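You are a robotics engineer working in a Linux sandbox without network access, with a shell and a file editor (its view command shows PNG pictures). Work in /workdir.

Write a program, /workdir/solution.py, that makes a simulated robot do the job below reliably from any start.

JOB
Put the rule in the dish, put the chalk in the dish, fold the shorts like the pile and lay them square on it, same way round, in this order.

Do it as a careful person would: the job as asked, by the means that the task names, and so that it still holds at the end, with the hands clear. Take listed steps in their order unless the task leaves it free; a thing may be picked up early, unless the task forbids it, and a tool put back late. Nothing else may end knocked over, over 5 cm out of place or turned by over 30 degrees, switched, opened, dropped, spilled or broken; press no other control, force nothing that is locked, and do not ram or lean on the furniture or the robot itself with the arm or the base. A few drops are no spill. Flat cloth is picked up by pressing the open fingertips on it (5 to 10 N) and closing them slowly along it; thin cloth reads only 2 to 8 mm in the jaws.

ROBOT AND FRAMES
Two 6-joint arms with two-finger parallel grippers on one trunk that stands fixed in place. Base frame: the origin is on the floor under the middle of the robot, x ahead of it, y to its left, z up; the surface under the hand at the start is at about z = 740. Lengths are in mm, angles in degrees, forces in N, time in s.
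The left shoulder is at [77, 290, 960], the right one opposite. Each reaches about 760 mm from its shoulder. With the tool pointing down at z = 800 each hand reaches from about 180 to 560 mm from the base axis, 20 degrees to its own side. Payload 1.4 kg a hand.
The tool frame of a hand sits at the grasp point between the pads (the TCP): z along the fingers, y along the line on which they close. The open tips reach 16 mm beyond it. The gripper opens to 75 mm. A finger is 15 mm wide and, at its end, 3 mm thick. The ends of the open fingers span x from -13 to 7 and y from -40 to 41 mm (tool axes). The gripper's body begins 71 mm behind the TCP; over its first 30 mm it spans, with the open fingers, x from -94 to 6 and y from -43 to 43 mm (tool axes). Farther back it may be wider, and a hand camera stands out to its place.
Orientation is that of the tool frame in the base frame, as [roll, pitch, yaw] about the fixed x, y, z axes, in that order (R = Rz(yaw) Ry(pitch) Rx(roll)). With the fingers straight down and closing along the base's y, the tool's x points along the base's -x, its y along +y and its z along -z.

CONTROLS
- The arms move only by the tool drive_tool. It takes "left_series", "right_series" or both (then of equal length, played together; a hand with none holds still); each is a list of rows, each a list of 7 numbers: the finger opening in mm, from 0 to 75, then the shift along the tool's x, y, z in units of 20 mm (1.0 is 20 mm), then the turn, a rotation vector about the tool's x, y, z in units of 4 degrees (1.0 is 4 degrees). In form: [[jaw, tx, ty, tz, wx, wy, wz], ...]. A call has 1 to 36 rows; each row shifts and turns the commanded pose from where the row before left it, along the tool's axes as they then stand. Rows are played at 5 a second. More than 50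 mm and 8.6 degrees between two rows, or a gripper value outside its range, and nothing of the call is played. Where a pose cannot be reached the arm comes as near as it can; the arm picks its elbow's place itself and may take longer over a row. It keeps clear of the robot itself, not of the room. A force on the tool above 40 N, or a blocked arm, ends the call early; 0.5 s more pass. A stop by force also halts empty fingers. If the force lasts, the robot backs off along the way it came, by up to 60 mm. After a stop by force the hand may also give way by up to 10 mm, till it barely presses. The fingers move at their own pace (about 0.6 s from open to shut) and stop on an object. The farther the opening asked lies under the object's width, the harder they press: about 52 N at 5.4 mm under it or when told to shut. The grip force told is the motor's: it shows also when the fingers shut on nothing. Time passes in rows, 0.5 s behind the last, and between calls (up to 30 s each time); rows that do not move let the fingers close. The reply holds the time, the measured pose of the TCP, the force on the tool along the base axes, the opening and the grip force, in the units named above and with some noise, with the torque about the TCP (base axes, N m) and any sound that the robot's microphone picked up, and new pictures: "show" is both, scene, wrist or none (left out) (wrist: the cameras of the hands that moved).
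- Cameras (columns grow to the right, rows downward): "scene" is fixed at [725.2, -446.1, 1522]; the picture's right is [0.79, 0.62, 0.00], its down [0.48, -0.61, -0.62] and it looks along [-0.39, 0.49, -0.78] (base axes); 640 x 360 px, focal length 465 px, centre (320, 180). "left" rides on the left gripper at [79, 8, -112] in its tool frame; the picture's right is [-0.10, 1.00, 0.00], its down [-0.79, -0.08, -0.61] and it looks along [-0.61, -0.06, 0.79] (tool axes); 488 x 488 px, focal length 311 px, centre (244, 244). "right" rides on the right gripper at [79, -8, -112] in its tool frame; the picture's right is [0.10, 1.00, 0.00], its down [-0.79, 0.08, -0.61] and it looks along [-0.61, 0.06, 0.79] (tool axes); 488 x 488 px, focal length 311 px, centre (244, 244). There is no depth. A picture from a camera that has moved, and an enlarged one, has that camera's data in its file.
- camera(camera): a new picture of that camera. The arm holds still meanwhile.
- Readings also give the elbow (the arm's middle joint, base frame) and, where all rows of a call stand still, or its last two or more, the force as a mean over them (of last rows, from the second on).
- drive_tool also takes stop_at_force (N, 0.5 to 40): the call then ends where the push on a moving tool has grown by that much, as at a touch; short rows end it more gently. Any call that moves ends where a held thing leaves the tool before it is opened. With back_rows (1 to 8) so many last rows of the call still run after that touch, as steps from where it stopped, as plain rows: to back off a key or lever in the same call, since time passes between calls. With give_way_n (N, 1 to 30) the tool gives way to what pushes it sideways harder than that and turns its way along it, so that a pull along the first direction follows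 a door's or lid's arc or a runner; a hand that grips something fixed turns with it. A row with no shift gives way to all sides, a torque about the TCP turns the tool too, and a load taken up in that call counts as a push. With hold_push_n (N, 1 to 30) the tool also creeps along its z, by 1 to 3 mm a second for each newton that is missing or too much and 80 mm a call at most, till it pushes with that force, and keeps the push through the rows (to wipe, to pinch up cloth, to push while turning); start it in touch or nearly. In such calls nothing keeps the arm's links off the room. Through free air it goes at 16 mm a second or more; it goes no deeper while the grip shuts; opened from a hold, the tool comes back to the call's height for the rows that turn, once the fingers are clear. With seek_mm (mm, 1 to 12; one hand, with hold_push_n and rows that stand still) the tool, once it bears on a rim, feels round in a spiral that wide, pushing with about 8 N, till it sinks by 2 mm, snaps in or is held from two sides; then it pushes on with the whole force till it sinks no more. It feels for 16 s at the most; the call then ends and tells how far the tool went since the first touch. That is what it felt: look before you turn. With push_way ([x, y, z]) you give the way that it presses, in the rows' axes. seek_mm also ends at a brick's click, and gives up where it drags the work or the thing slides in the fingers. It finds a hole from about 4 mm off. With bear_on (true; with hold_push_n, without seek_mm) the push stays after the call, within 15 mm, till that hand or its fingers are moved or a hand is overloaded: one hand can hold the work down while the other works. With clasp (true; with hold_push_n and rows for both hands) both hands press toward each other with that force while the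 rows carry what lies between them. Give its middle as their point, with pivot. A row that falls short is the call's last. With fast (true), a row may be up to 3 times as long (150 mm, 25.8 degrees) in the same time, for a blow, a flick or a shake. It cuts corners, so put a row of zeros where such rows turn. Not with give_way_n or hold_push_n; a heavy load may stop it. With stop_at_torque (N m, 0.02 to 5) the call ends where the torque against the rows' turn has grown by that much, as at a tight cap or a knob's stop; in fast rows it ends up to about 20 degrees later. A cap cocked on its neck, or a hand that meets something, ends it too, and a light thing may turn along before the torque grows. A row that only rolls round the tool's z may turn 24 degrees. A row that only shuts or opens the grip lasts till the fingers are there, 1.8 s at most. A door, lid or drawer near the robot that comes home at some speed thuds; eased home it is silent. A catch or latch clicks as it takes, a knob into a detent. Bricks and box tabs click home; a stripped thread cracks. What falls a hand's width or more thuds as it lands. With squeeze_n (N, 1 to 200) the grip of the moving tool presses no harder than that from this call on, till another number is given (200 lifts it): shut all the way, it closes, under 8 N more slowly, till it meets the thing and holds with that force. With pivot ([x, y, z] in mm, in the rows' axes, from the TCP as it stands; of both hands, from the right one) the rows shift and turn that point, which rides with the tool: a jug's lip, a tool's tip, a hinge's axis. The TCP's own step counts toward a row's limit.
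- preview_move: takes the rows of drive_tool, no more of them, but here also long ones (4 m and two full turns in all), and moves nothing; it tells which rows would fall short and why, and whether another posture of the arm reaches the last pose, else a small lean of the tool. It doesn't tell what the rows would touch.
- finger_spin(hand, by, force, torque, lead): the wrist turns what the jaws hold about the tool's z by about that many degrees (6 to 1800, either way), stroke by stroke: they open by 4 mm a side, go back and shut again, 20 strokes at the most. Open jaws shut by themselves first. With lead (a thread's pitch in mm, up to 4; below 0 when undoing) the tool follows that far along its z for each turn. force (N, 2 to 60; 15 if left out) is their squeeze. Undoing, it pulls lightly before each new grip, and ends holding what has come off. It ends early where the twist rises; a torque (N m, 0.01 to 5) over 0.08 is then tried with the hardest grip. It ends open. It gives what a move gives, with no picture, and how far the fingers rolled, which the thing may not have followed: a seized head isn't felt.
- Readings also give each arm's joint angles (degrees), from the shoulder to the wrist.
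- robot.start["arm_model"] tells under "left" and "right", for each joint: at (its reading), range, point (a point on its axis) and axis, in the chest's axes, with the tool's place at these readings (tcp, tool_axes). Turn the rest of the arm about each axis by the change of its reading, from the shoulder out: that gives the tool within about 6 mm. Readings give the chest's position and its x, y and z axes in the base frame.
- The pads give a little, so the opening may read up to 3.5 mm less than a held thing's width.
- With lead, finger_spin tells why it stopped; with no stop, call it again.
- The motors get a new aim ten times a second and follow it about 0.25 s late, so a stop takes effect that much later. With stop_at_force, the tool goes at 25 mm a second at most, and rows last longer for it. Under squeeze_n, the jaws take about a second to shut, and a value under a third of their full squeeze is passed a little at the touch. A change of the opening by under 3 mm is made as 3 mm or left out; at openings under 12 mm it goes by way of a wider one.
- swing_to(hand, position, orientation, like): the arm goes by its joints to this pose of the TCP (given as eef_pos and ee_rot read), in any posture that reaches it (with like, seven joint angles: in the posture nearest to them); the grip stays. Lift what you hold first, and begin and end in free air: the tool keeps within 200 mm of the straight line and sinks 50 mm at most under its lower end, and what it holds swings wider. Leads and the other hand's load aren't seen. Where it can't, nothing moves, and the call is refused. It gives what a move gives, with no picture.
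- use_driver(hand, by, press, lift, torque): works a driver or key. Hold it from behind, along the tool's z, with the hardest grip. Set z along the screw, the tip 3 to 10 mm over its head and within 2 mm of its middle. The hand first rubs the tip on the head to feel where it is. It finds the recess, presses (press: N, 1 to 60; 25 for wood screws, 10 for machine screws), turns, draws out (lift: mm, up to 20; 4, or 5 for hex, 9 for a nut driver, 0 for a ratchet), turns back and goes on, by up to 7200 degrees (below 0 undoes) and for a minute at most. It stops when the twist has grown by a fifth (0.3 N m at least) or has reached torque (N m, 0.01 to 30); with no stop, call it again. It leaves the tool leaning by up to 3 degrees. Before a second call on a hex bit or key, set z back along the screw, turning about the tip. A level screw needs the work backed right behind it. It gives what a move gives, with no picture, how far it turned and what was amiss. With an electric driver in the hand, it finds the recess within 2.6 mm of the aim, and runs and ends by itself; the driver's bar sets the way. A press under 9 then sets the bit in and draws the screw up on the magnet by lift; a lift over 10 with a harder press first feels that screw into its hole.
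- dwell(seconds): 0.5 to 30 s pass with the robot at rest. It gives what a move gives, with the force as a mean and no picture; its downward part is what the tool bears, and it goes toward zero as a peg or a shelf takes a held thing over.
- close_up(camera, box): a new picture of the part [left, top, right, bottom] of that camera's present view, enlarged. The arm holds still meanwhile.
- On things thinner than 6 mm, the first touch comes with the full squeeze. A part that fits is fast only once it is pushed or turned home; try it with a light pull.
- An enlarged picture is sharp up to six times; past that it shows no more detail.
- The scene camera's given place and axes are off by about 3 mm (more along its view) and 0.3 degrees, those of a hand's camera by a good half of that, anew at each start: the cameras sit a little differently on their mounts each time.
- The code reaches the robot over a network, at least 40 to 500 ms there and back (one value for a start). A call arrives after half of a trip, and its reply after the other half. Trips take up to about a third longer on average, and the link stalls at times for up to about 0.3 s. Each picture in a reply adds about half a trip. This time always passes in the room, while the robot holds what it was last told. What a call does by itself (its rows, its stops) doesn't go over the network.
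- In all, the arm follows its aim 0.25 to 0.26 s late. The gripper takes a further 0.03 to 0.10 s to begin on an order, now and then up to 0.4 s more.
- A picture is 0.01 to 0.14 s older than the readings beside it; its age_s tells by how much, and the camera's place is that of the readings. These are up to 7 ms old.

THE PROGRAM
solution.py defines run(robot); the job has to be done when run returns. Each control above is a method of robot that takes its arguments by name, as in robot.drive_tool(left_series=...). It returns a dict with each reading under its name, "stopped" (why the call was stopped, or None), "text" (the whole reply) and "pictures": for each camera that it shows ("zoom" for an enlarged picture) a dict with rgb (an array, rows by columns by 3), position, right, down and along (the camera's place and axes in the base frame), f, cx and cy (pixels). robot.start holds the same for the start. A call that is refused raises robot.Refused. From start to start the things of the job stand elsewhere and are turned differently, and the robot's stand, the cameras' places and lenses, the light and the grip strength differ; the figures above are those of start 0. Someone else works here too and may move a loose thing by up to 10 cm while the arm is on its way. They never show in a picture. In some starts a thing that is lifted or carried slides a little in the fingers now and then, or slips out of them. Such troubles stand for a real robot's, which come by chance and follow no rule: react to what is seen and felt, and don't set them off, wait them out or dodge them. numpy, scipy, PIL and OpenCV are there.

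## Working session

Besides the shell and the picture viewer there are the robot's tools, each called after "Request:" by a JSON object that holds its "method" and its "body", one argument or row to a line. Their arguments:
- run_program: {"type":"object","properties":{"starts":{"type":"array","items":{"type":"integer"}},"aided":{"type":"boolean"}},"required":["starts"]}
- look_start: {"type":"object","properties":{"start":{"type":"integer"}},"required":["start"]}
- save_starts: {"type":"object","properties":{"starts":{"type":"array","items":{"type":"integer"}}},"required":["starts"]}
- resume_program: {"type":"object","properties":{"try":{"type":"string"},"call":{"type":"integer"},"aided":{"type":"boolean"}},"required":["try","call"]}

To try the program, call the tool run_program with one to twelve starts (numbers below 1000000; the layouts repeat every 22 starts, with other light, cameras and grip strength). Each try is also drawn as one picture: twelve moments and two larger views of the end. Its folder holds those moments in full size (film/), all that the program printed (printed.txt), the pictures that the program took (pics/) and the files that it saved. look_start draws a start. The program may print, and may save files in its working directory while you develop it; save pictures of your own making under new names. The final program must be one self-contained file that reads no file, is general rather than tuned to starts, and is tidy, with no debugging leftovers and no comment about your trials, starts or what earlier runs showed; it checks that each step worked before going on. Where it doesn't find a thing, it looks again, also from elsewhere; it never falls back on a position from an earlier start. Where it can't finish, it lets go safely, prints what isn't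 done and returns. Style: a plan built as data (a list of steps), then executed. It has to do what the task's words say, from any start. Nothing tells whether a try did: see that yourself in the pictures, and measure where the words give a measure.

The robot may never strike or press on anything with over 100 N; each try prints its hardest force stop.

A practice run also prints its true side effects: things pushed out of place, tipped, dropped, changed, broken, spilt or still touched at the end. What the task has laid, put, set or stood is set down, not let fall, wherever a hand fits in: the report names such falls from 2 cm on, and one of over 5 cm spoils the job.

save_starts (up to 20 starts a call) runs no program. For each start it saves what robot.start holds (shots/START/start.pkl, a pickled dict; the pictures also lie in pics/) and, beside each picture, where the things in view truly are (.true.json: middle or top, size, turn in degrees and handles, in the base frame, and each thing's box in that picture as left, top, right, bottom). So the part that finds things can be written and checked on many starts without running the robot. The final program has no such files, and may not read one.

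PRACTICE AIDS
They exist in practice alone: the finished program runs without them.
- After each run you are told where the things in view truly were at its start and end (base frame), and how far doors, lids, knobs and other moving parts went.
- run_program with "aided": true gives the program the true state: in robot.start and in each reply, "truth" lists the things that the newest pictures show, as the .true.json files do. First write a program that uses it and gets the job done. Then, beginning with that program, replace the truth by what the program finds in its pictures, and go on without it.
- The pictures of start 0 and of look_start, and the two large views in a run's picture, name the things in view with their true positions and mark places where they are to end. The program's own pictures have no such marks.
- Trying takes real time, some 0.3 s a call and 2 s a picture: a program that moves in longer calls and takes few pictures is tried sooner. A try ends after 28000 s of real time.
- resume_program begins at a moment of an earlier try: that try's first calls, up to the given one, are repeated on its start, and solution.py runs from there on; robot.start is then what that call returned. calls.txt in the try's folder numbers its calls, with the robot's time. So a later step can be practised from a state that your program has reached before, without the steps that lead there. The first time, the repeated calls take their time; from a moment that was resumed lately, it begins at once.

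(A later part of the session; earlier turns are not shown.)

```bash
cd /workdir; ls; ls src dev; wc -l src/*.py; cat src/a_head.py src/b_arm.py
```

```text
__pycache__
dev
my.txt
pics
runs
shots
solution.py
src
start0
view
dev:
F.npy
devlib.py
e1.py
e10.py
e11.py
e12.py
e13.py
e2.py
e3.py
e4.py
e5.py
e6.py
e7.py
e8.py
e9.py
kin.py
lib.py
mk.sh
off.py
ortho.py
outline.npy
outline2.npy
poses.pkl
poses2.pkl
sheet.py
t1.py
t10.py
t2.py
t3.py
t4.py
t5.py
t6.py
t7.py
t8.py
t9.py
truepose.py
views.pkl

src:
a_head.py
b_arm.py
c_vision.py
d_hands.py
   95 src/a_head.py
  148 src/b_arm.py
  238 src/c_vision.py
   76 src/d_hands.py
  557 total
"""Puts the rule and the chalk in the dish, folds the shorts like the pile and lays them on it.

Lengths are in mm. Angles of hands and things are in degrees, joint angles in radians. All
poses are true poses in the base frame: the arms' joint offsets are found first, from pictures.
"""
from collections import namedtuple

import cv2
import numpy as np
from scipy.ndimage import gaussian_filter1d
from scipy.optimize import brentq, minimize
from scipy.spatial import cKDTree
from scipy.spatial.transform import Rotation

TABLE = 740.                   # height of the table top
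WORKSPACE = np.array([[120., -1100.], [960., 520.]])
FINGER = 16.                   # how far the fingertips reach beyond the TCP
UP = np.array([0., 0., 1.])
SIDES = ('left', 'right')

Pose = namedtuple('Pose', 'tip axes jaw')
Thing = namedtuple('Thing', 'name hues length width height')

RULE = Thing('rule', (38, 62), 125., 16., 22.)
CHALK = Thing('chalk', (200, 245), 75., 22., 22.)
DISH = Thing('dish', (0, 34), 170., 120., 28.)
CLOTH_HUES = (62, 125)


class Failed(Exception):
    """A step that cannot be finished."""


# ---------------------------------------------------------------- geometry

def wrap(angle, full=360.):
    return (angle + full / 2) % full - full / 2


def heading(vector):
    return np.degrees(np.arctan2(vector[1], vector[0]))


def norm(vectors):
    return np.linalg.norm(vectors, axis=-1)


def raised(points, z):
    """Points of the plan at height z."""
    points = np.asarray(points, float)
    return np.concatenate([points, np.broadcast_to(z, points.shape[:-1])[..., None]], -1)


def tool_axes(yaw, pitch=0., roll=0.):
    """Fingers down and closing across yaw; pitch leans the tips along yaw, roll to its left."""
    angles = np.stack(np.broadcast_arrays(yaw, roll, np.negative(pitch)), -1)
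    return Rotation.from_euler('ZXY', angles, degrees=True).as_matrix() @ np.diag([-1., 1., -1.])


def chain(screws, amounts):
    """The rigid motion (turn, shift) of a chain of joints, and where its screws then lie."""
    turn, shift, moved = np.eye(3), np.zeros(3), []
    for screw, amount in zip(screws, amounts):
        axis, slide = screw[:3], screw[3:]
        moved.append(np.r_[turn @ axis, turn @ slide + np.cross(shift, turn @ axis)])
        step = Rotation.from_rotvec(axis * amount).as_matrix()
        shift = shift + turn @ ((np.eye(3) - step) @ np.cross(axis, slide) if axis.any() else slide * amount)
        turn = turn @ step
    return turn, shift, np.array(moved)


def free_screws(centre):
    """Three slides and three turns about a point."""
    return np.block([[np.zeros((3, 3)), np.eye(3)], [np.eye(3), np.cross(centre, np.eye(3))]])


class Frame:
    """A place and a direction on the table: u runs along the direction, v to its left."""

    def __init__(self, origin, angle):
        self.origin, self.angle = np.array(origin, float), float(angle)
        self.u = np.array([np.cos(np.radians(angle)), np.sin(np.radians(angle))])
        self.v = np.array([-self.u[1], self.u[0]])
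        self.axes = np.array([self.u, self.v])

    def world(self, points):
        return self.origin + np.asarray(points, float) @ self.axes

    def local(self, points):
        return (np.asarray(points, float)[..., :2] - self.origin) @ self.axes.T

    def moved(self, u=0., v=0., turn=0.):
        return Frame(self.world([u, v]), self.angle + turn)


# ---------------------------------------------------------------- arms

class Arm:
    """Kinematics and state of one arm.

    Its error is what the readings leave out: a shift and turn of its foot, an offset of each
    joint, and a shift and turn of its camera. The joints also sag under the hand's weight.
    """

    spread = np.r_[7, 4, 2, np.radians([.4, 1.2, .6, .1, 1.2, .3, 2, 1.7, 2]), [1.5] * 3, np.radians([.2] * 3)]
    jitter = np.r_[[.8] * 3, np.radians([.12] * 3)]
    softness = np.radians([0, .23, -.32, .96, .79, 1.74]) / 300      # per mm of lever
    camera, gaze = np.array([79., 0., -128.]), np.array([-.39, 0., .92])      # from the tips, tool axes
    hull = np.array([[106, y, -138] for y in (-25, 25)] + [[-44, y, -216] for y in (-45, 45)]
                    + [[x, y, -87] for x in (-94, 6) for y in (-43, 43)], float)

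    def __init__(self, start, side):
        model = start['arm_model'][side]
        real = norm(model['axis']) > .5
        chest = UP * round(start['chest position'][2])
        axis = np.array(model['axis'])[real]
        axis /= norm(axis)[:, None]
        point = np.array(model['point'])[real] + chest
        self.side, self.error = side, np.zeros(18)
        self.limits = np.radians(model['range'])[real]
        self.foot, self.screws = free_screws(point[0]), np.c_[axis, np.cross(point, axis)]
        self.home_joints = np.radians(model['at'])[real]
        self.home_axes = Rotation.from_matrix(np.transpose(model['tool_axes'])).as_matrix()
        self.home_tip = model['tcp'] + chest + FINGER * self.home_axes[:, 2]

        wrist = point[5] + axis[5] * (axis[5] @ (point[4] - point[5]))
        self.wrist = self.home_axes.T @ (wrist - self.home_tip)
        self.base = point[0, :2]
        self.shoulder = norm(point[1, :2] - self.base), point[1, 2]
        self.links = norm(np.diff([point[1], point[2], point[3], wrist], axis=0))
        fingers = self.home_axes[:, 2]
        self.senses = np.sign([axis[0, 2], 1, 1, 1, axis[4] @ np.cross(fingers, axis[1]), axis[5] @ fingers])
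        self.zeros = np.zeros(6)
        self.zeros = self.home_joints - self.inverse(self.home_tip, self.home_axes)[0]
        self.read(start)
        self.command = self.joints

    def read(self, reply):
        axes = Rotation.from_euler('xyz', reply[self.side + '_ee_rot'], degrees=True).as_matrix()
        self.joints = self.inverse(reply[self.side + '_eef_pos'] + FINGER * axes[:, 2], axes)[0]
        self.width = reply[self.side + '_gripper_width']
        self.load = reply[self.side + '_ft_force'][2]

    def forward(self, joints):
        turn, shift, _ = chain(self.screws, joints - self.home_joints)
        return turn @ self.home_tip + shift, turn @ self.home_axes

    def inverse(self, tip, axes):
        """Joint angles for (stacked) poses, and how many mm of stretch the arm has left."""
        wrist = tip + axes @ self.wrist
        swivel = np.arctan2(wrist[..., 1] - self.base[1], wrist[..., 0] - self.base[0])
        out = np.stack([np.cos(swivel), np.sin(swivel), 0 * swivel], -1)
        fingers = axes[..., 2]
        pitch = np.arctan2((fingers * out).sum(-1), -fingers[..., 2])
        swing = np.arcsin(np.clip((fingers * np.cross(UP, out)).sum(-1), -1, 1))
        hinge = out * np.cos(pitch)[..., None] + UP * np.sin(pitch)[..., None]
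        roll = np.arctan2((axes[..., 1] * hinge).sum(-1), -(axes[..., 0] * hinge).sum(-1))
        upper, fore, hand = self.links
        ahead = norm(wrist[..., :2] - self.base) - self.shoulder[0] - hand * np.sin(pitch)
        above = wrist[..., 2] - self.shoulder[1] + hand * np.cos(pitch)
        span = np.hypot(ahead, above)
        elbow = np.arccos(np.clip((span ** 2 - upper ** 2 - fore ** 2) / (2 * upper * fore), -1, 1))
        lean = np.arctan2(ahead, above) - np.arctan2(fore * np.sin(elbow), upper + fore * np.cos(elbow))
        joints = np.stack([swivel, lean, elbow, np.pi - pitch - lean - elbow, swing, roll], -1)
        return wrap(joints * self.senses + self.zeros, 2 * np.pi), upper + fore - span

    def solve(self, tip, axes):
        """The readings at which the hand truly has this pose, and the room (mm or degrees) to a limit."""
        turn, shift, _ = chain(self.foot, self.error[:6])
        joints, stretch = self.inverse((tip - shift) @ turn, turn.T @ axes)
        joints = joints - self.error[6:12]
        room = np.degrees(np.minimum(joints - self.limits[:, 0], self.limits[:, 1] - joints))
        return joints, np.minimum(room.min(-1), stretch)

    def sag(self, joints):
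        turn, shift, screws = chain(self.screws, joints - self.home_joints)
        return -self.softness * (np.cross(screws[:, :3], turn @ self.home_tip + shift) + screws[:, 3:])[:, 2]

    def true(self):
        turn, shift, _ = chain(self.foot, self.error[:6])
        tip, axes = self.forward(self.joints + self.error[6:12] + self.sag(self.joints))
        return turn @ tip + shift, turn @ axes

    def camera_chain(self, place):
        """The screws through which the error moves the camera as it now stands, and their sag."""
        turn, shift, screws = chain(self.screws, self.joints - self.home_joints)
        axes = (turn @ self.home_axes).T
        mount = np.block([[np.zeros((3, 3)), axes], [axes, np.cross(place, axes)]])
        return np.r_[self.foot, screws, mount], np.r_[np.zeros(6), self.sag(self.joints), np.zeros(6)]

    def lean(self, tip, yaw, pitch=0., roll=0., level=1., room=8., floor=TABLE + 18):
        """The pitch and roll nearest to the given ones with which the hand gets to tip, or None.

        level is how much more the roll counts than the pitch; the hand's body stays above floor.
        """
        pitches, rolls = (grid.ravel() for grid in np.meshgrid(pitch + np.arange(-60, 61, 2.),
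                                                               roll + np.arange(-60, 61, 2.)))
        axes = tool_axes(yaw, pitches, rolls)
        fits = (self.solve(tip, axes)[1] > room) & (tip[2] + (axes[:, 2] @ self.hull.T).min(1) > floor)
        best = np.where(fits, (pitches - pitch) ** 2 + level * (rolls - roll) ** 2, np.inf).argmin()
        return (pitches[best], rolls[best]) if fits.any() else None

    def reach(self, tip, yaw, pitch=0., roll=0., jaw=None, **terms):
        """A pose at tip that leans as nearly as asked."""
        tip = np.asarray(tip, float)
        lean = self.lean(tip, yaw, pitch, roll, **terms)
        if lean is None:
            raise Failed(f'the {self.side} hand cannot reach {tip.round()}')
        return Pose(tip, tool_axes(yaw, *lean), jaw)

    def aim(self, target, place):
        """A pose in free air whose camera looks at target from as near to place as can be."""
        target, place = np.asarray(target, float), np.asarray(place, float)
        yaws, pitches, rolls, scales = (grid.ravel() for grid in np.meshgrid(
            np.arange(-180, 180, 10.), np.arange(-45, 46, 7.5), np.arange(-45, 46, 7.5), [.7, .85, 1.]))
        axes = tool_axes(yaws, pitches, rolls)
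        cameras = target - axes @ self.gaze * (norm(place - target) * scales)[:, None]
        tips = cameras - axes @ self.camera
        joints, room = self.solve(tips, axes)
        free = (room > 10) & (tips[:, 2] > TABLE + 110) & (np.minimum(tips, cameras)[:, 0] > 210)
        if not free.any():
            raise Failed(f'the {self.side} hand cannot look at {target.round()}')
        best = np.where(free, norm(cameras - place) + 12 * norm(joints - self.joints), np.inf).argmin()
        return Pose(tips[best], axes[best], 75.)

    def between(self, first, last, count, by_joints):
        """The joint readings along a way in count equal parts, both ends included."""
        parts = np.linspace(0, 1, count + 1)[:, None]
        if by_joints:
            way = self.solve(*first[:2])[0] * (1 - parts) + self.solve(*last[:2])[0] * parts
        else:
            turn = Rotation.from_matrix(first.axes.T @ last.axes).as_rotvec()
            axes = first.axes @ Rotation.from_rotvec(turn * parts).as_matrix()
            way = self.solve(first.tip * (1 - parts) + last.tip * parts, axes)[0]
        return way - self.sag(way[0]) * (1 - parts) - self.sag(way[-1]) * parts

    def steps(self, way):
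        """The shifts (mm) and turns (degrees) of the TCP, in its own axes, along joint readings."""
        tips, axes = map(np.array, zip(*map(self.forward, way)))
        shifts = np.einsum('nji,nj->ni', axes[:-1], np.diff(tips - FINGER * axes[..., 2], axis=0))
        return shifts, Rotation.from_matrix(axes[:-1].transpose(0, 2, 1) @ axes[1:]).as_rotvec(degrees=True)
```

```bash
cd /workdir; cat src/c_vision.py src/d_hands.py
```

```text
# ---------------------------------------------------------------- pictures

Rim = namedtuple('Rim', 'points normals slopes blur')


class FixedCamera:
    """The scene camera: its error is a small shift and turn."""

    spread = np.r_[[3.] * 3, np.radians([.3] * 3)]
    jitter = spread / 100

    def __init__(self):
        self.error = np.zeros(6)

    def camera_chain(self, place):
        return free_screws(place), np.zeros(6)


class Sight:
    """A picture, sorted into cloth, bare table and bright colours, with its camera's true place."""

    def __init__(self, picture, holder):
        self.holder, self.slack = holder, np.zeros(6)
        self.focal, self.centre = picture['f'], np.array([picture['cx'], picture['cy']])
        self.read_place = np.array(picture['position'])
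        self.read_axes = np.c_[picture['right'], picture['down'], picture['along']]
        screws, self.sag = holder.camera_chain(self.read_place)
        self.screws = np.r_[screws, free_screws(self.read_place)]
        self.correct()

        image = cv2.GaussianBlur(picture['rgb'].astype(np.float32), (0, 0), .9)
        pale = image.min(-1)
        white = np.median(image[pale >= np.percentile(pale, 94)], axis=0)
        if white.min() < .8 * white.max():
            white = np.full(3, 210, np.float32)
        self.hue, self.saturation, self.value = cv2.split(cv2.cvtColor(image / white, cv2.COLOR_RGB2HSV))
        self.cloth = self.coloured(CLOTH_HUES, .16, .08) & (self.saturation < .7)
        self.bare = (self.saturation < .2) & (self.value > .36) & ~self.cloth

    def correct(self):
        turn, shift, _ = chain(self.screws, np.r_[self.holder.error + self.sag, self.slack])
        self.place, self.axes = turn @ self.read_place + shift, turn @ self.read_axes

    def coloured(self, hues, saturation=.42, value=.15):
        mask = (self.hue >= hues[0]) & (self.hue < hues[1]) & (self.saturation > saturation) & (self.value > value)
        return cv2.morphologyEx(mask.astype(np.uint8), cv2.MORPH_OPEN, np.ones((3, 3))) > 0

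    def ground(self, pixels, z):
        """Where the rays through these pixels meet the level z."""
        rays = raised((pixels + .5 - self.centre) / self.focal, 1.) @ self.axes.T
        return self.place[:2] + rays[..., :2] * (z - self.place[2]) / np.minimum(rays[..., 2:], -.01)

    def pixels(self, points):
        seen = (points - self.place) @ self.axes
        return self.centre - .5 + self.focal * seen[..., :2] / np.maximum(seen[..., 2:], 1.)

    @staticmethod
    def at(mask, pixels):
        column, row = np.moveaxis(np.round(pixels).astype(int), -1, 0)
        inside = (row >= 0) & (row < mask.shape[0]) & (column >= 0) & (column < mask.shape[1])
        return inside & mask[row * inside, column * inside]

    def rim(self, z, doubt=2.5, radius=3.):
        """Where cloth borders on the bare table, for rounded edges at height z, give or take doubt."""
        pixels, outward = [np.zeros((0, 2))], [np.zeros((0, 2))]
        for contour in cv2.findContours(self.cloth.astype(np.uint8), cv2.RETR_LIST, cv2.CHAIN_APPROX_NONE)[0]:
            if len(contour) > 60:
                line = gaussian_filter1d(contour[:, 0].astype(float), 2.5, axis=0, mode='wrap')
                normal = (np.roll(line, -2, 0) - np.roll(line, 2, 0))[:, ::-1] * [-1, 1]
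                normal /= norm(normal)[:, None] + 1e-9
                clear = self.at(self.bare, line + 4 * normal) | self.at(self.bare, line + 7 * normal)
                pixels.append((line + .5 * normal)[clear][::3])
                outward.append(normal[clear][::3])
        pixels, outward = np.vstack(pixels), np.vstack(outward)
        points = self.ground(pixels, z)
        normals = (self.ground(pixels + outward[:, ::-1] * [-1, 1], z) - points)[:, ::-1] * [-1, 1]
        normals /= norm(normals)[:, None] + 1e-9
        grain = ((self.ground(pixels + outward, z) - points) * normals).sum(1)
        normals *= np.sign(grain)[:, None]
        slopes = ((points - self.place[:2]) * normals).sum(1) / (self.place[2] - z)
        points = points - normals * (radius * (np.hypot(1, slopes) - 1))[:, None]
        blur = np.sqrt(1 + (.6 * grain) ** 2 + (doubt * slopes) ** 2)
        good = (np.abs(slopes) < 2.5) & (np.abs(grain) < 6)
        return Rim(points[good], normals[good], slopes[good], blur[good])

    def box(self, thing, z=TABLE):
        """The frame of a thing that stands at height z, if the picture shows all of it."""
        mask = cv2.morphologyEx(self.coloured(thing.hues).astype(np.uint8), cv2.MORPH_CLOSE, np.ones((5, 5)))
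        for contour in sorted(cv2.findContours(mask, cv2.RETR_EXTERNAL, cv2.CHAIN_APPROX_SIMPLE)[0],
                              key=cv2.contourArea, reverse=True)[:3]:
            hull = cv2.convexHull(contour)[:, 0]
            low, high = (self.ground(hull, level).astype(np.float32) for level in (z, z + thing.height))
            area, shared = cv2.intersectConvexConvex(low, high)
            if area > 0:
                middle, (length, width), angle = cv2.minAreaRect(shared)
                if length < width:
                    length, width, angle = width, length, angle + 90
                if (-14 < length - thing.length < 10 and abs(width - thing.width) < 9
                        and (WORKSPACE[0] < middle).all() and (middle < WORKSPACE[1]).all()):
                    return Frame(middle, wrap(angle, 180))
        return None

    def agrees(self, thing, frame):
        """Whether the picture shows no bare table where the thing is thought to stand, and it nowhere else."""
        half = np.array([thing.length, thing.width]) / 2
        inner = frame.world(np.mgrid[-1:1:15j, -1:1:15j].reshape(2, -1).T * (half - 8))
        pixels = np.argwhere(self.coloured(thing.hues))[::7, ::-1]
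        beyond = np.min([(np.abs(frame.local(self.ground(pixels, z))) - half).max(1)
                         for z in (TABLE, TABLE + thing.height / 2, TABLE + thing.height)], axis=0)
        return (len(pixels) > 50 and ((beyond > 9) & (beyond < 120)).mean() < .02
                and self.at(self.bare, self.pixels(raised(inner, TABLE + thing.height))).mean() < .03)


def pairs(rim, points, normals, gate):
    """For each point of a rim, the nearest given point that faces the same way, and whether it is near."""
    distance, nearest = cKDTree(np.c_[points, normals * gate * 1.5]).query(np.c_[rim.points, rim.normals * gate * 1.5])
    return nearest, distance < gate + 6


def calibrate(sights, within=None, gates=(50, 40, 30, 20, 12, 8, 5, 5)):
    """Finds the errors of arms and scene camera that make all sights agree on the cloth's outline."""
    holders = list(dict.fromkeys(sight.holder for sight in sights))
    parts = [holder.error for holder in holders] + [sight.slack for sight in sights]
    spread = np.concatenate([holder.spread for holder in holders] + [sight.holder.jitter for sight in sights])
    columns = np.split(np.arange(len(spread)), np.cumsum([len(part) for part in parts])[:-1])
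    for gate in gates:
        views = []
        for index, sight in enumerate(sights):
            rim = sight.rim(TABLE + 4)
            if within is not None:
                rim = Rim(*(part[within(rim.points)] for part in rim))
            if len(rim.points) > 10:
                plane = raised(rim.normals, rim.slopes)
                own = np.r_[columns[holders.index(sight.holder)], columns[len(holders) + index]]
                effects = np.zeros((len(plane), len(spread)))
                effects[:, own] = np.c_[np.cross(raised(rim.points, TABLE + 4), plane), plane] @ sight.screws.T
                views.append((rim, effects))
        matrix, pull = np.diag(spread ** -2), -np.concatenate(parts) / spread ** 2
        for index, (rim, effects) in enumerate(views):
            for other, other_effects in views[:index]:
                nearest, near = pairs(rim, other.points, other.normals, gate)
                misses = ((rim.points - other.points[nearest]) * rim.normals).sum(1)
                noise = rim.blur ** 2 + other.blur[nearest] ** 2
                weights = near / (noise + misses ** 2 * noise / (noise + gate ** 2 / 9)) / (3 * len(views))
                rows = effects - other_effects[nearest]
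                matrix += rows.T @ (rows * weights[:, None])
                pull -= rows.T @ (misses * weights)
        change = np.linalg.solve(matrix, pull)
        for part, own in zip(parts, columns):
            part += change[own]
        for sight in sights:
            sight.correct()


def patches(sights, z=TABLE + 4, cell=2.):
    """The outlines of the patches of cloth that the sights show at height z, the largest first."""
    plan = np.stack(np.meshgrid(*(np.arange(low, high, cell) for low, high in WORKSPACE.T)), -1)
    points, votes = raised(plan, z), 0.
    for sight in sights:
        pixels = sight.pixels(points)
        sharpness = (sight.focal * (sight.place[2] - z) / norm(points - sight.place) ** 2) ** 2
        votes += sharpness * (sight.at(sight.cloth, pixels) * 1. - sight.at(sight.bare, pixels))
    mask = cv2.morphologyEx((votes > 0).astype(np.uint8), cv2.MORPH_OPEN, np.ones((5, 5)))
    contours = sorted(cv2.findContours(mask, cv2.RETR_EXTERNAL, cv2.CHAIN_APPROX_NONE)[0], key=cv2.contourArea)
    return [WORKSPACE[0] + cell * gaussian_filter1d(contour[:, 0].astype(float), 1.5, axis=0, mode='wrap')
            for contour in contours[::-1] if cv2.contourArea(contour) * cell ** 2 > 15000]


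def outward(outline):
    """The outward normals of a closed outline."""
    normals = (np.roll(outline, -3, 0) - np.roll(outline, 3, 0))[:, ::-1] * [-1, 1]
    return normals / norm(normals)[:, None] * np.sign((normals * (outline - outline.mean(0))).sum())


def straight(first, last):
    """The points of a straight edge and its normals, which point to its left."""
    points = np.linspace(first, last, int(norm(np.subtract(last, first)) / 2) + 2)
    return points, np.tile(Frame(first, heading(points[1] - points[0])).v, (len(points), 1))


def track(sights, frame, edges, z, doubt=2.5, rise=1., least_slope=-3., gates=(40, 28, 20, 14, 10, 7, 5)):
    """Moves a frame till its edges (points, normals) lie on the rims of cloth that the sights show.

    The edges lie at height z, all of them give or take rise, each one give or take doubt.
    Returns the frame and how unsure its u, v and angle still are.
    """
    points, normals = (np.vstack(part) for part in zip(*edges))
    rim = Rim(*(np.concatenate(part) for part in zip(*(sight.rim(z, doubt) for sight in sights))))
    rim = Rim(*(part[rim.slopes > least_slope] for part in rim))
    lift, prior = 0., np.diag([40. ** -2, 40. ** -2, 10. ** -2, rise ** -2])
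    for gate in gates:
        seen = rim._replace(points=frame.local(rim.points - lift * rim.slopes[:, None] * rim.normals),
                            normals=rim.normals @ frame.axes.T)
        nearest, near = pairs(seen, points, normals, gate)
        on, facing = points[nearest], normals[nearest]
        misses = ((seen.points - on) * facing).sum(1)
        weights = near / (rim.blur ** 2 + misses ** 2 * rim.blur ** 2 / (rim.blur ** 2 + gate ** 2 / 9)) / 10
        rows = np.c_[facing, np.radians(on[:, 0] * facing[:, 1] - on[:, 1] * facing[:, 0]), rim.slopes]
        unsure = np.linalg.inv(prior + rows.T @ (rows * weights[:, None]))
        change = unsure @ (rows.T @ (misses * weights) - prior[3] * lift)
        frame, lift = frame.moved(*change[:3]), lift + change[3]
    return frame, np.sqrt(np.diag(unsure))[:3], z + lift


class Shorts:
    """The shape of shorts that lie open, in a frame at the crotch with u toward the waist."""

    def __init__(self, outline):
        tree, middle = cKDTree(outline), outline.mean(0)

        def lopsided(guess):
            frame = Frame(middle, guess[0]).moved(v=guess[1])
            return np.minimum(tree.query(frame.world(frame.local(outline[::4]) * [1, -1]))[0], 20).mean()

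        first = min(((angle, 0.) for angle in range(-90, 90, 3)), key=lopsided)
        fit = minimize(lopsided, first, method='Nelder-Mead', options=dict(initial_simplex=first + 3 * np.eye(3, 2)))
        frame = Frame(middle, fit.x[0]).moved(v=fit.x[1])
        local = frame.local(outline)
        self.frame = frame.moved(u=local[np.abs(local[:, 1]) < 4, 0].min())
        self.points = self.frame.local(outline)
        self.normals = outward(self.points)
        self.waist = np.median(self.points[(self.normals[:, 0] > .9) & (np.abs(self.points[:, 1]) < 150), 0])
        self.width = np.abs(self.points[:, 1]).max()
        seam = self.points[(self.normals[:, 1] > .6) & (self.points[:, 1] > self.width / 2)]
        self.seam = seam[np.argsort(seam[:, 0])]
        self.hem = self.seam[0, 0]
        if fit.fun > 6 or self.hem > -80 or abs(self.frame.angle) > 35:
            raise Failed('the shorts do not lie open and flat with their legs toward the robot')

    def side(self, u):
        """How far the left side seam lies from the middle line."""
        return np.interp(u, *self.seam.T)

    def right_half(self):
        keep = self.points[:, 1] < -25
        return self.points[keep], self.normals[keep]


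# ---------------------------------------------------------------- moving

class Hands:
    """Moves both arms in true poses and takes pictures."""

    def __init__(self, robot):
        self.robot, self.scene = robot, FixedCamera()
        self.arms = {side: Arm(robot.start, side) for side in SIDES}
        self.jaws = {side: 75. for side in SIDES}

    def pose(self, side):
        return Pose(*self.arms[side].true(), self.jaws[side])

    def shifted(self, side, shift=(0, 0, 0), jaw=None):
        pose = self.pose(side)
        return Pose(pose.tip + shift, pose.axes, jaw)

    def look(self, *cameras):
        return [Sight(self.robot.camera(camera=name)['pictures'][name], self.arms.get(name, self.scene))
                for name in cameras]

    def play(self, rows, **options):
        for first in range(0, len(next(iter(rows.values()))), 36):
            reply = self.robot.drive_tool(**{side + '_series': series[first:first + 36]
                                             for side, series in rows.items()}, **options)
            for arm in self.arms.values():
                arm.read(reply)
            if reply['stopped']:
                break
        return reply['stopped']

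    def move(self, keys, step=30., by_joints=False, rest=0, **options):
        """Drives the hands through their lists of key poses, in step. Tells why it stopped early, if so."""
        rows = {side: [] for side in keys}
        last = {side: self.pose(side) for side in keys}
        for goals in zip(*keys.values()):
            goals, count = dict(zip(keys, goals)), 1
            for side, goal in goals.items():
                arm = self.arms[side]
                shifts, turns = arm.steps(arm.between(last[side], goal, 12, by_joints))
                count = max(count, int(np.ceil(12 * max(norm(shifts).max() / step, norm(turns).max() / 7))))
            for side, goal in goals.items():
                arm = self.arms[side]
                shifts, turns = arm.steps(arm.between(last[side], goal, count, by_joints))
                self.jaws[side] = self.jaws[side] if goal.jaw is None else float(goal.jaw)
                rows[side] += np.c_[np.full(count, self.jaws[side]), shifts / 20, turns / 4].tolist()
            last = goals
        return self.play({side: series + [[self.jaws[side]] + [0.] * 6] * rest for side, series in rows.items()},
                         **options)

    def travel(self, **goals):
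        """Swings the hands through free air."""
        if self.move({side: [goal] for side, goal in goals.items()}, 38., by_joints=True):
            raise Failed('a hand was stopped on its way')

    def settle(self, step=30., **goals):
        """Goes straight to the poses, and makes up for what the soft joints stay behind."""
        for _ in range(3):
            self.move({side: [goal] for side, goal in goals.items()}, step)
            if all(norm(self.pose(side).tip - goal.tip) < 2 for side, goal in goals.items()):
                break

    def press(self, side, force, rows=3, **options):
        """Lets the hand sink until it presses down with this force."""
        way = (-self.pose(side).axes[2]).tolist()
        return self.play({side: [[self.jaws[side]] + [0.] * 6] * rows}, hold_push_n=force, push_way=way, **options)

    def touch(self, side, force):
        for _ in range(6):
            height = self.pose(side).tip[2]
            self.press(side, force)
            if height - self.pose(side).tip[2] < 4:
                return
        raise Failed(f'the {side} hand finds nothing under it')
```

```bash
cd /workdir; cat dev/mk.sh dev/devlib.py dev/off.py dev/t8.py; cat dev/e13.py
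```

```text
#!/bin/bash
cd /workdir; rm -f /tmp/variant_*; cat src/*.py dev/devlib.py "$@" > solution.py; python3 -m py_compile solution.py; date
import pickle, time, builtins, os
_log=open('my.txt','a')
def print(*a): builtins.print(*a,file=_log,flush=True)
np.set_printoptions(precision=1,suppress=True,linewidth=200)
class Log:
    def __init__(self, robot):
        self.robot = robot; self.start = robot.start; self.Refused = robot.Refused
        self.calls = [('start', {}, robot.start)]; self.last = robot.start
    def __getattr__(self, name):
        f = getattr(self.robot, name)
        def call(**kw):
            t = time.time()
            r = f(**kw)
            r['real'] = time.time() - t
            self.calls.append((name, kw, r))
            if 'left_eef_pos' in r: self.last = r
            if r.get('stopped') or 'out of reach' in r.get('text',''): print('  ! call', len(self.calls)-1, r.get('stopped'), [l for l in r['text'].split('\n') if 'reach' in l])
            return r
        return call
    def save(self):
        pickle.dump(self.calls, open('log.pkl', 'wb'))
def variant(tag):
    for i in range(100):
        try:
            os.close(os.open(f'/tmp/variant_{tag}_{i}', os.O_CREAT | os.O_EXCL)); return i
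        except FileExistsError: pass
def start_no():
    return int(os.getcwd().split('start')[-1].split('_')[0])
import pickle,glob,sys,time,os
exec(''.join(open(f).read() for f in sorted(glob.glob('/workdir/src/*.py'))))
np.set_printoptions(precision=1,suppress=True,linewidth=200)
OUT=gaussian_filter1d(np.load('/workdir/dev/outline.npy').astype(float),1.5,axis=0,mode='wrap')
_t=np.roll(OUT,-3,0)-np.roll(OUT,3,0); _t/=norm(_t)[:,None]; ON=np.c_[_t[:,1],-_t[:,0]]; ON*=np.sign((ON*(OUT-OUT.mean(0))).sum())
def spheres(arm,q):
    tip,R=arm.forward(q); P=[]
    m=START['arm_model'][arm.side]; pts=np.array(m['point'])[[0,1,3,4,5,6]]+[0,0,960]
    for i in (1,2,3):
        T,t,_=chain(arm.screws[:i+1],(q-arm.home_joints)[:i+1]); P.append(T@pts[i]+t)
    w=tip+R@arm.wrist; p=tip-16*R[:,2]
    seg=lambda a,b,n:a+(b-a)*np.linspace(0,1,n)[:,None]
    T=lambda x:p+np.array(x,float)@R.T
    parts=[(seg(P[0],P[1],7),60),(seg(P[1],P[2],7),55),(seg(P[2],w,3),70),(T([[-44,0,-130]]),55),(T([[-66,0,-90],[-22,0,-90]]),48),(T([[82,0,-120]]),35),(T([[35,0,-125]]),20),(T([[0,0,0],[-10,0,-40]]),22)]
    return np.vstack([a for a,_ in parts]),np.concatenate([[r]*len(a) for a,r in parts])
def gap(arms,ql,qr):
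    (a,ra),(b,rb)=spheres(arms['left'],ql),spheres(arms['right'],qr)
    return (norm(a[:,None]-b[None])-ra[:,None]-rb[None]).min()
START=pickle.load(open('/workdir/shots/0/start.pkl','rb'))
def camera_of(side,tip,R):
    s=1 if side=='left' else -1
    pos=tip+R@np.array([79,8*s,-128.]); ax=R@np.array([[-.1*s,1,0],[-.79,-.08*s,-.61],[-.61,-.06*s,.79]]).T
    return pos,ax
def visible(side,tip,R,P):
    pos,ax=camera_of(side,tip,R); c=(P-pos)@ax; uv=244+311*c[:,:2]/np.maximum(c[:,2:],1)
    ok=(c[:,2]>10)&(uv[:,0]>8)&(uv[:,0]<480)&(uv[:,1]>8)&((uv[:,1]<195)|((abs(uv[:,0]-244)<60)&(uv[:,1]<335))|((abs(uv[:,0]-244)>100)&(uv[:,1]<195+(abs(uv[:,0]-244)-100)*1.1)))
    return ok,pos
exec(open('dev/off.py').read())
def load(d):
    L=pickle.load(open(d+'/log.pkl','rb'))
    arms={s:Arm(L[0][2],s) for s in SIDES}; scene=FixedCamera(); S=[]; T={}; prev={s:arms[s].joints for s in SIDES}
    for name,kw,r in L:
        for t in r.get('truth',[]): T.setdefault(t['name'],t)
        if 'left_eef_pos' in r:
            for s in SIDES:
                if s+'_series' in kw: prev[s]=arms[s].joints
                arms[s].read(r)
        for cam,p in r.get('pictures',{}).items():
            x=Sight(p,arms.get(cam,scene)); x.cam=cam; x.rgb=p['rgb']
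            if cam in arms: x.q=arms[cam].joints.copy(); x.prev=prev[cam].copy(); x.tip,x.R=arms[cam].forward(x.q)
            S.append(x)
    return L,arms,scene,S,T
if __name__=='__main__':
    A=[]
    for d in sorted(glob.glob('runs/027_*')):
        L,arms,scene,S,T=load(d)
        tree=cKDTree(OUT); calibrate(S,lambda p:tree.query(p)[0]<45)
        for s in S: s.run=d; s.cloth=s.cloth
        A+=S; print(d,np.degrees(arms['left'].error),np.degrees(arms['right'].error))
    # free per-view poses against a common outline with heights
    K=len(OUT); off=np.zeros(K); hz=np.zeros(K)
    for s in A:
        s.c=s.read_place if s.cam in('zoom','scene') else s.tip-16*s.R[:,2]
        T_=s.axes@np.linalg.inv(s.read_axes); s.x=np.r_[s.place-s.read_place-(T_-np.eye(3))@(s.read_place-s.c),Rotation.from_matrix(T_).as_rotvec()]
    def setp(s):
        T_=Rotation.from_rotvec(s.x[3:]).as_matrix(); s.axes=T_@s.read_axes; s.place=s.c+s.x[:3]+T_@(s.read_place-s.c)
    for it,gate in enumerate((20,14,10,6,5,4,4,4,4,4,4,4)):
        acc=np.zeros((K,5))
        for s in A:
            setp(s); r=s.rim(744.,doubt=2.5 if it<6 else 1.)
            if len(r.points)<10: s.H=np.zeros((6,6)); s.b=np.zeros(6); s.n=0; s.rms=0; continue
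            j,near=pairs(r,OUT+ON*off[:,None],ON,gate)
            miss=((r.points-OUT[j])*r.normals).sum(1)-off[j]*(ON[j]*r.normals).sum(1)-hz[j]*r.slopes
            w=near/(r.blur**2+miss**2*r.blur**2/(r.blur**2+gate**2/9))
            m=raised(r.normals,r.slopes); J=np.c_[m,np.cross(raised(r.points,744.)-s.c,m)]
            s.H=J.T@(J*w[:,None])/8; g=J.T@(miss*w)/8; s.b=s.H@s.x-g; s.n=near.sum(); s.rms=np.sqrt((miss**2*w).sum()/max(w.sum(),1e-9))
            P0=np.diag(1/np.r_[[3.]*3,np.radians([.3]*3)]**2) if s.cam in('zoom','scene') else np.diag(1/np.r_[[8.]*3,np.radians([3]*3)]**2)
            s.x=np.linalg.solve(s.H+P0,s.b)
            np.add.at(acc,j,np.c_[w,w*r.slopes,w*r.slopes**2,w*miss,w*miss*r.slopes])
        if it>3:
            a=gaussian_filter1d(acc,4,axis=0,mode='wrap'); M=np.stack([np.c_[a[:,0]+1e-2,a[:,1]],np.c_[a[:,1],a[:,2]+1e-1]],1)
            dlt=np.linalg.solve(M,a[:,3:,None])[...,0]; off+=dlt[:,0]; hz+=dlt[:,1]
        print(it,np.median([s.rms for s in A]).round(2),off.mean().round(2),off.std().round(2),hz.mean().round(2),hz.std().round(2))
    print(np.c_[OUT,off,hz][::60])
    pickle.dump([{k:getattr(s,k,None) for k in ('run','cam','q','prev','tip','R','x','H','b','n','rms','c','read_place','screws')} for s in A],open('dev/poses2.pkl','wb'))
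    np.save('dev/outline2.npy',np.c_[OUT+ON*off[:,None],hz+744])
    for s in A:
        if s.run.endswith(('start1','start21')) and s.cam in SIDES: print(s.run[-3:],s.cam,np.degrees(s.q).round(),s.x[:3],np.degrees(s.x[3:]),s.n,round(s.rms,1),'sd',np.sqrt(np.diag(np.linalg.inv(s.H+1e-6*np.eye(6)))[:3]))
def run(robot):
    robot = Log(robot)
    try:
        h = Hands(robot); res, park = pickle.load(open('/workdir/dev/views.pkl', 'rb'))
        P = lambda v: Pose(np.array(v[:3], float), tool_axes(*v[3:]), 75.)
        h.travel(**{s: P(park[s]) for s in SIDES})
        for box in ([0, 0, 320, 180], [320, 0, 640, 180], [0, 180, 320, 360], [320, 180, 640, 360]): robot.close_up(camera='scene', box=box)
        h.look('scene')
        for s in SIDES:
            for v in res[s] + [park[s]]:
                h.travel(**{s: P(v)}); h.look(s)
                print(s, v, h.pose(s).tip - v[:3])
    finally: robot.save()
```

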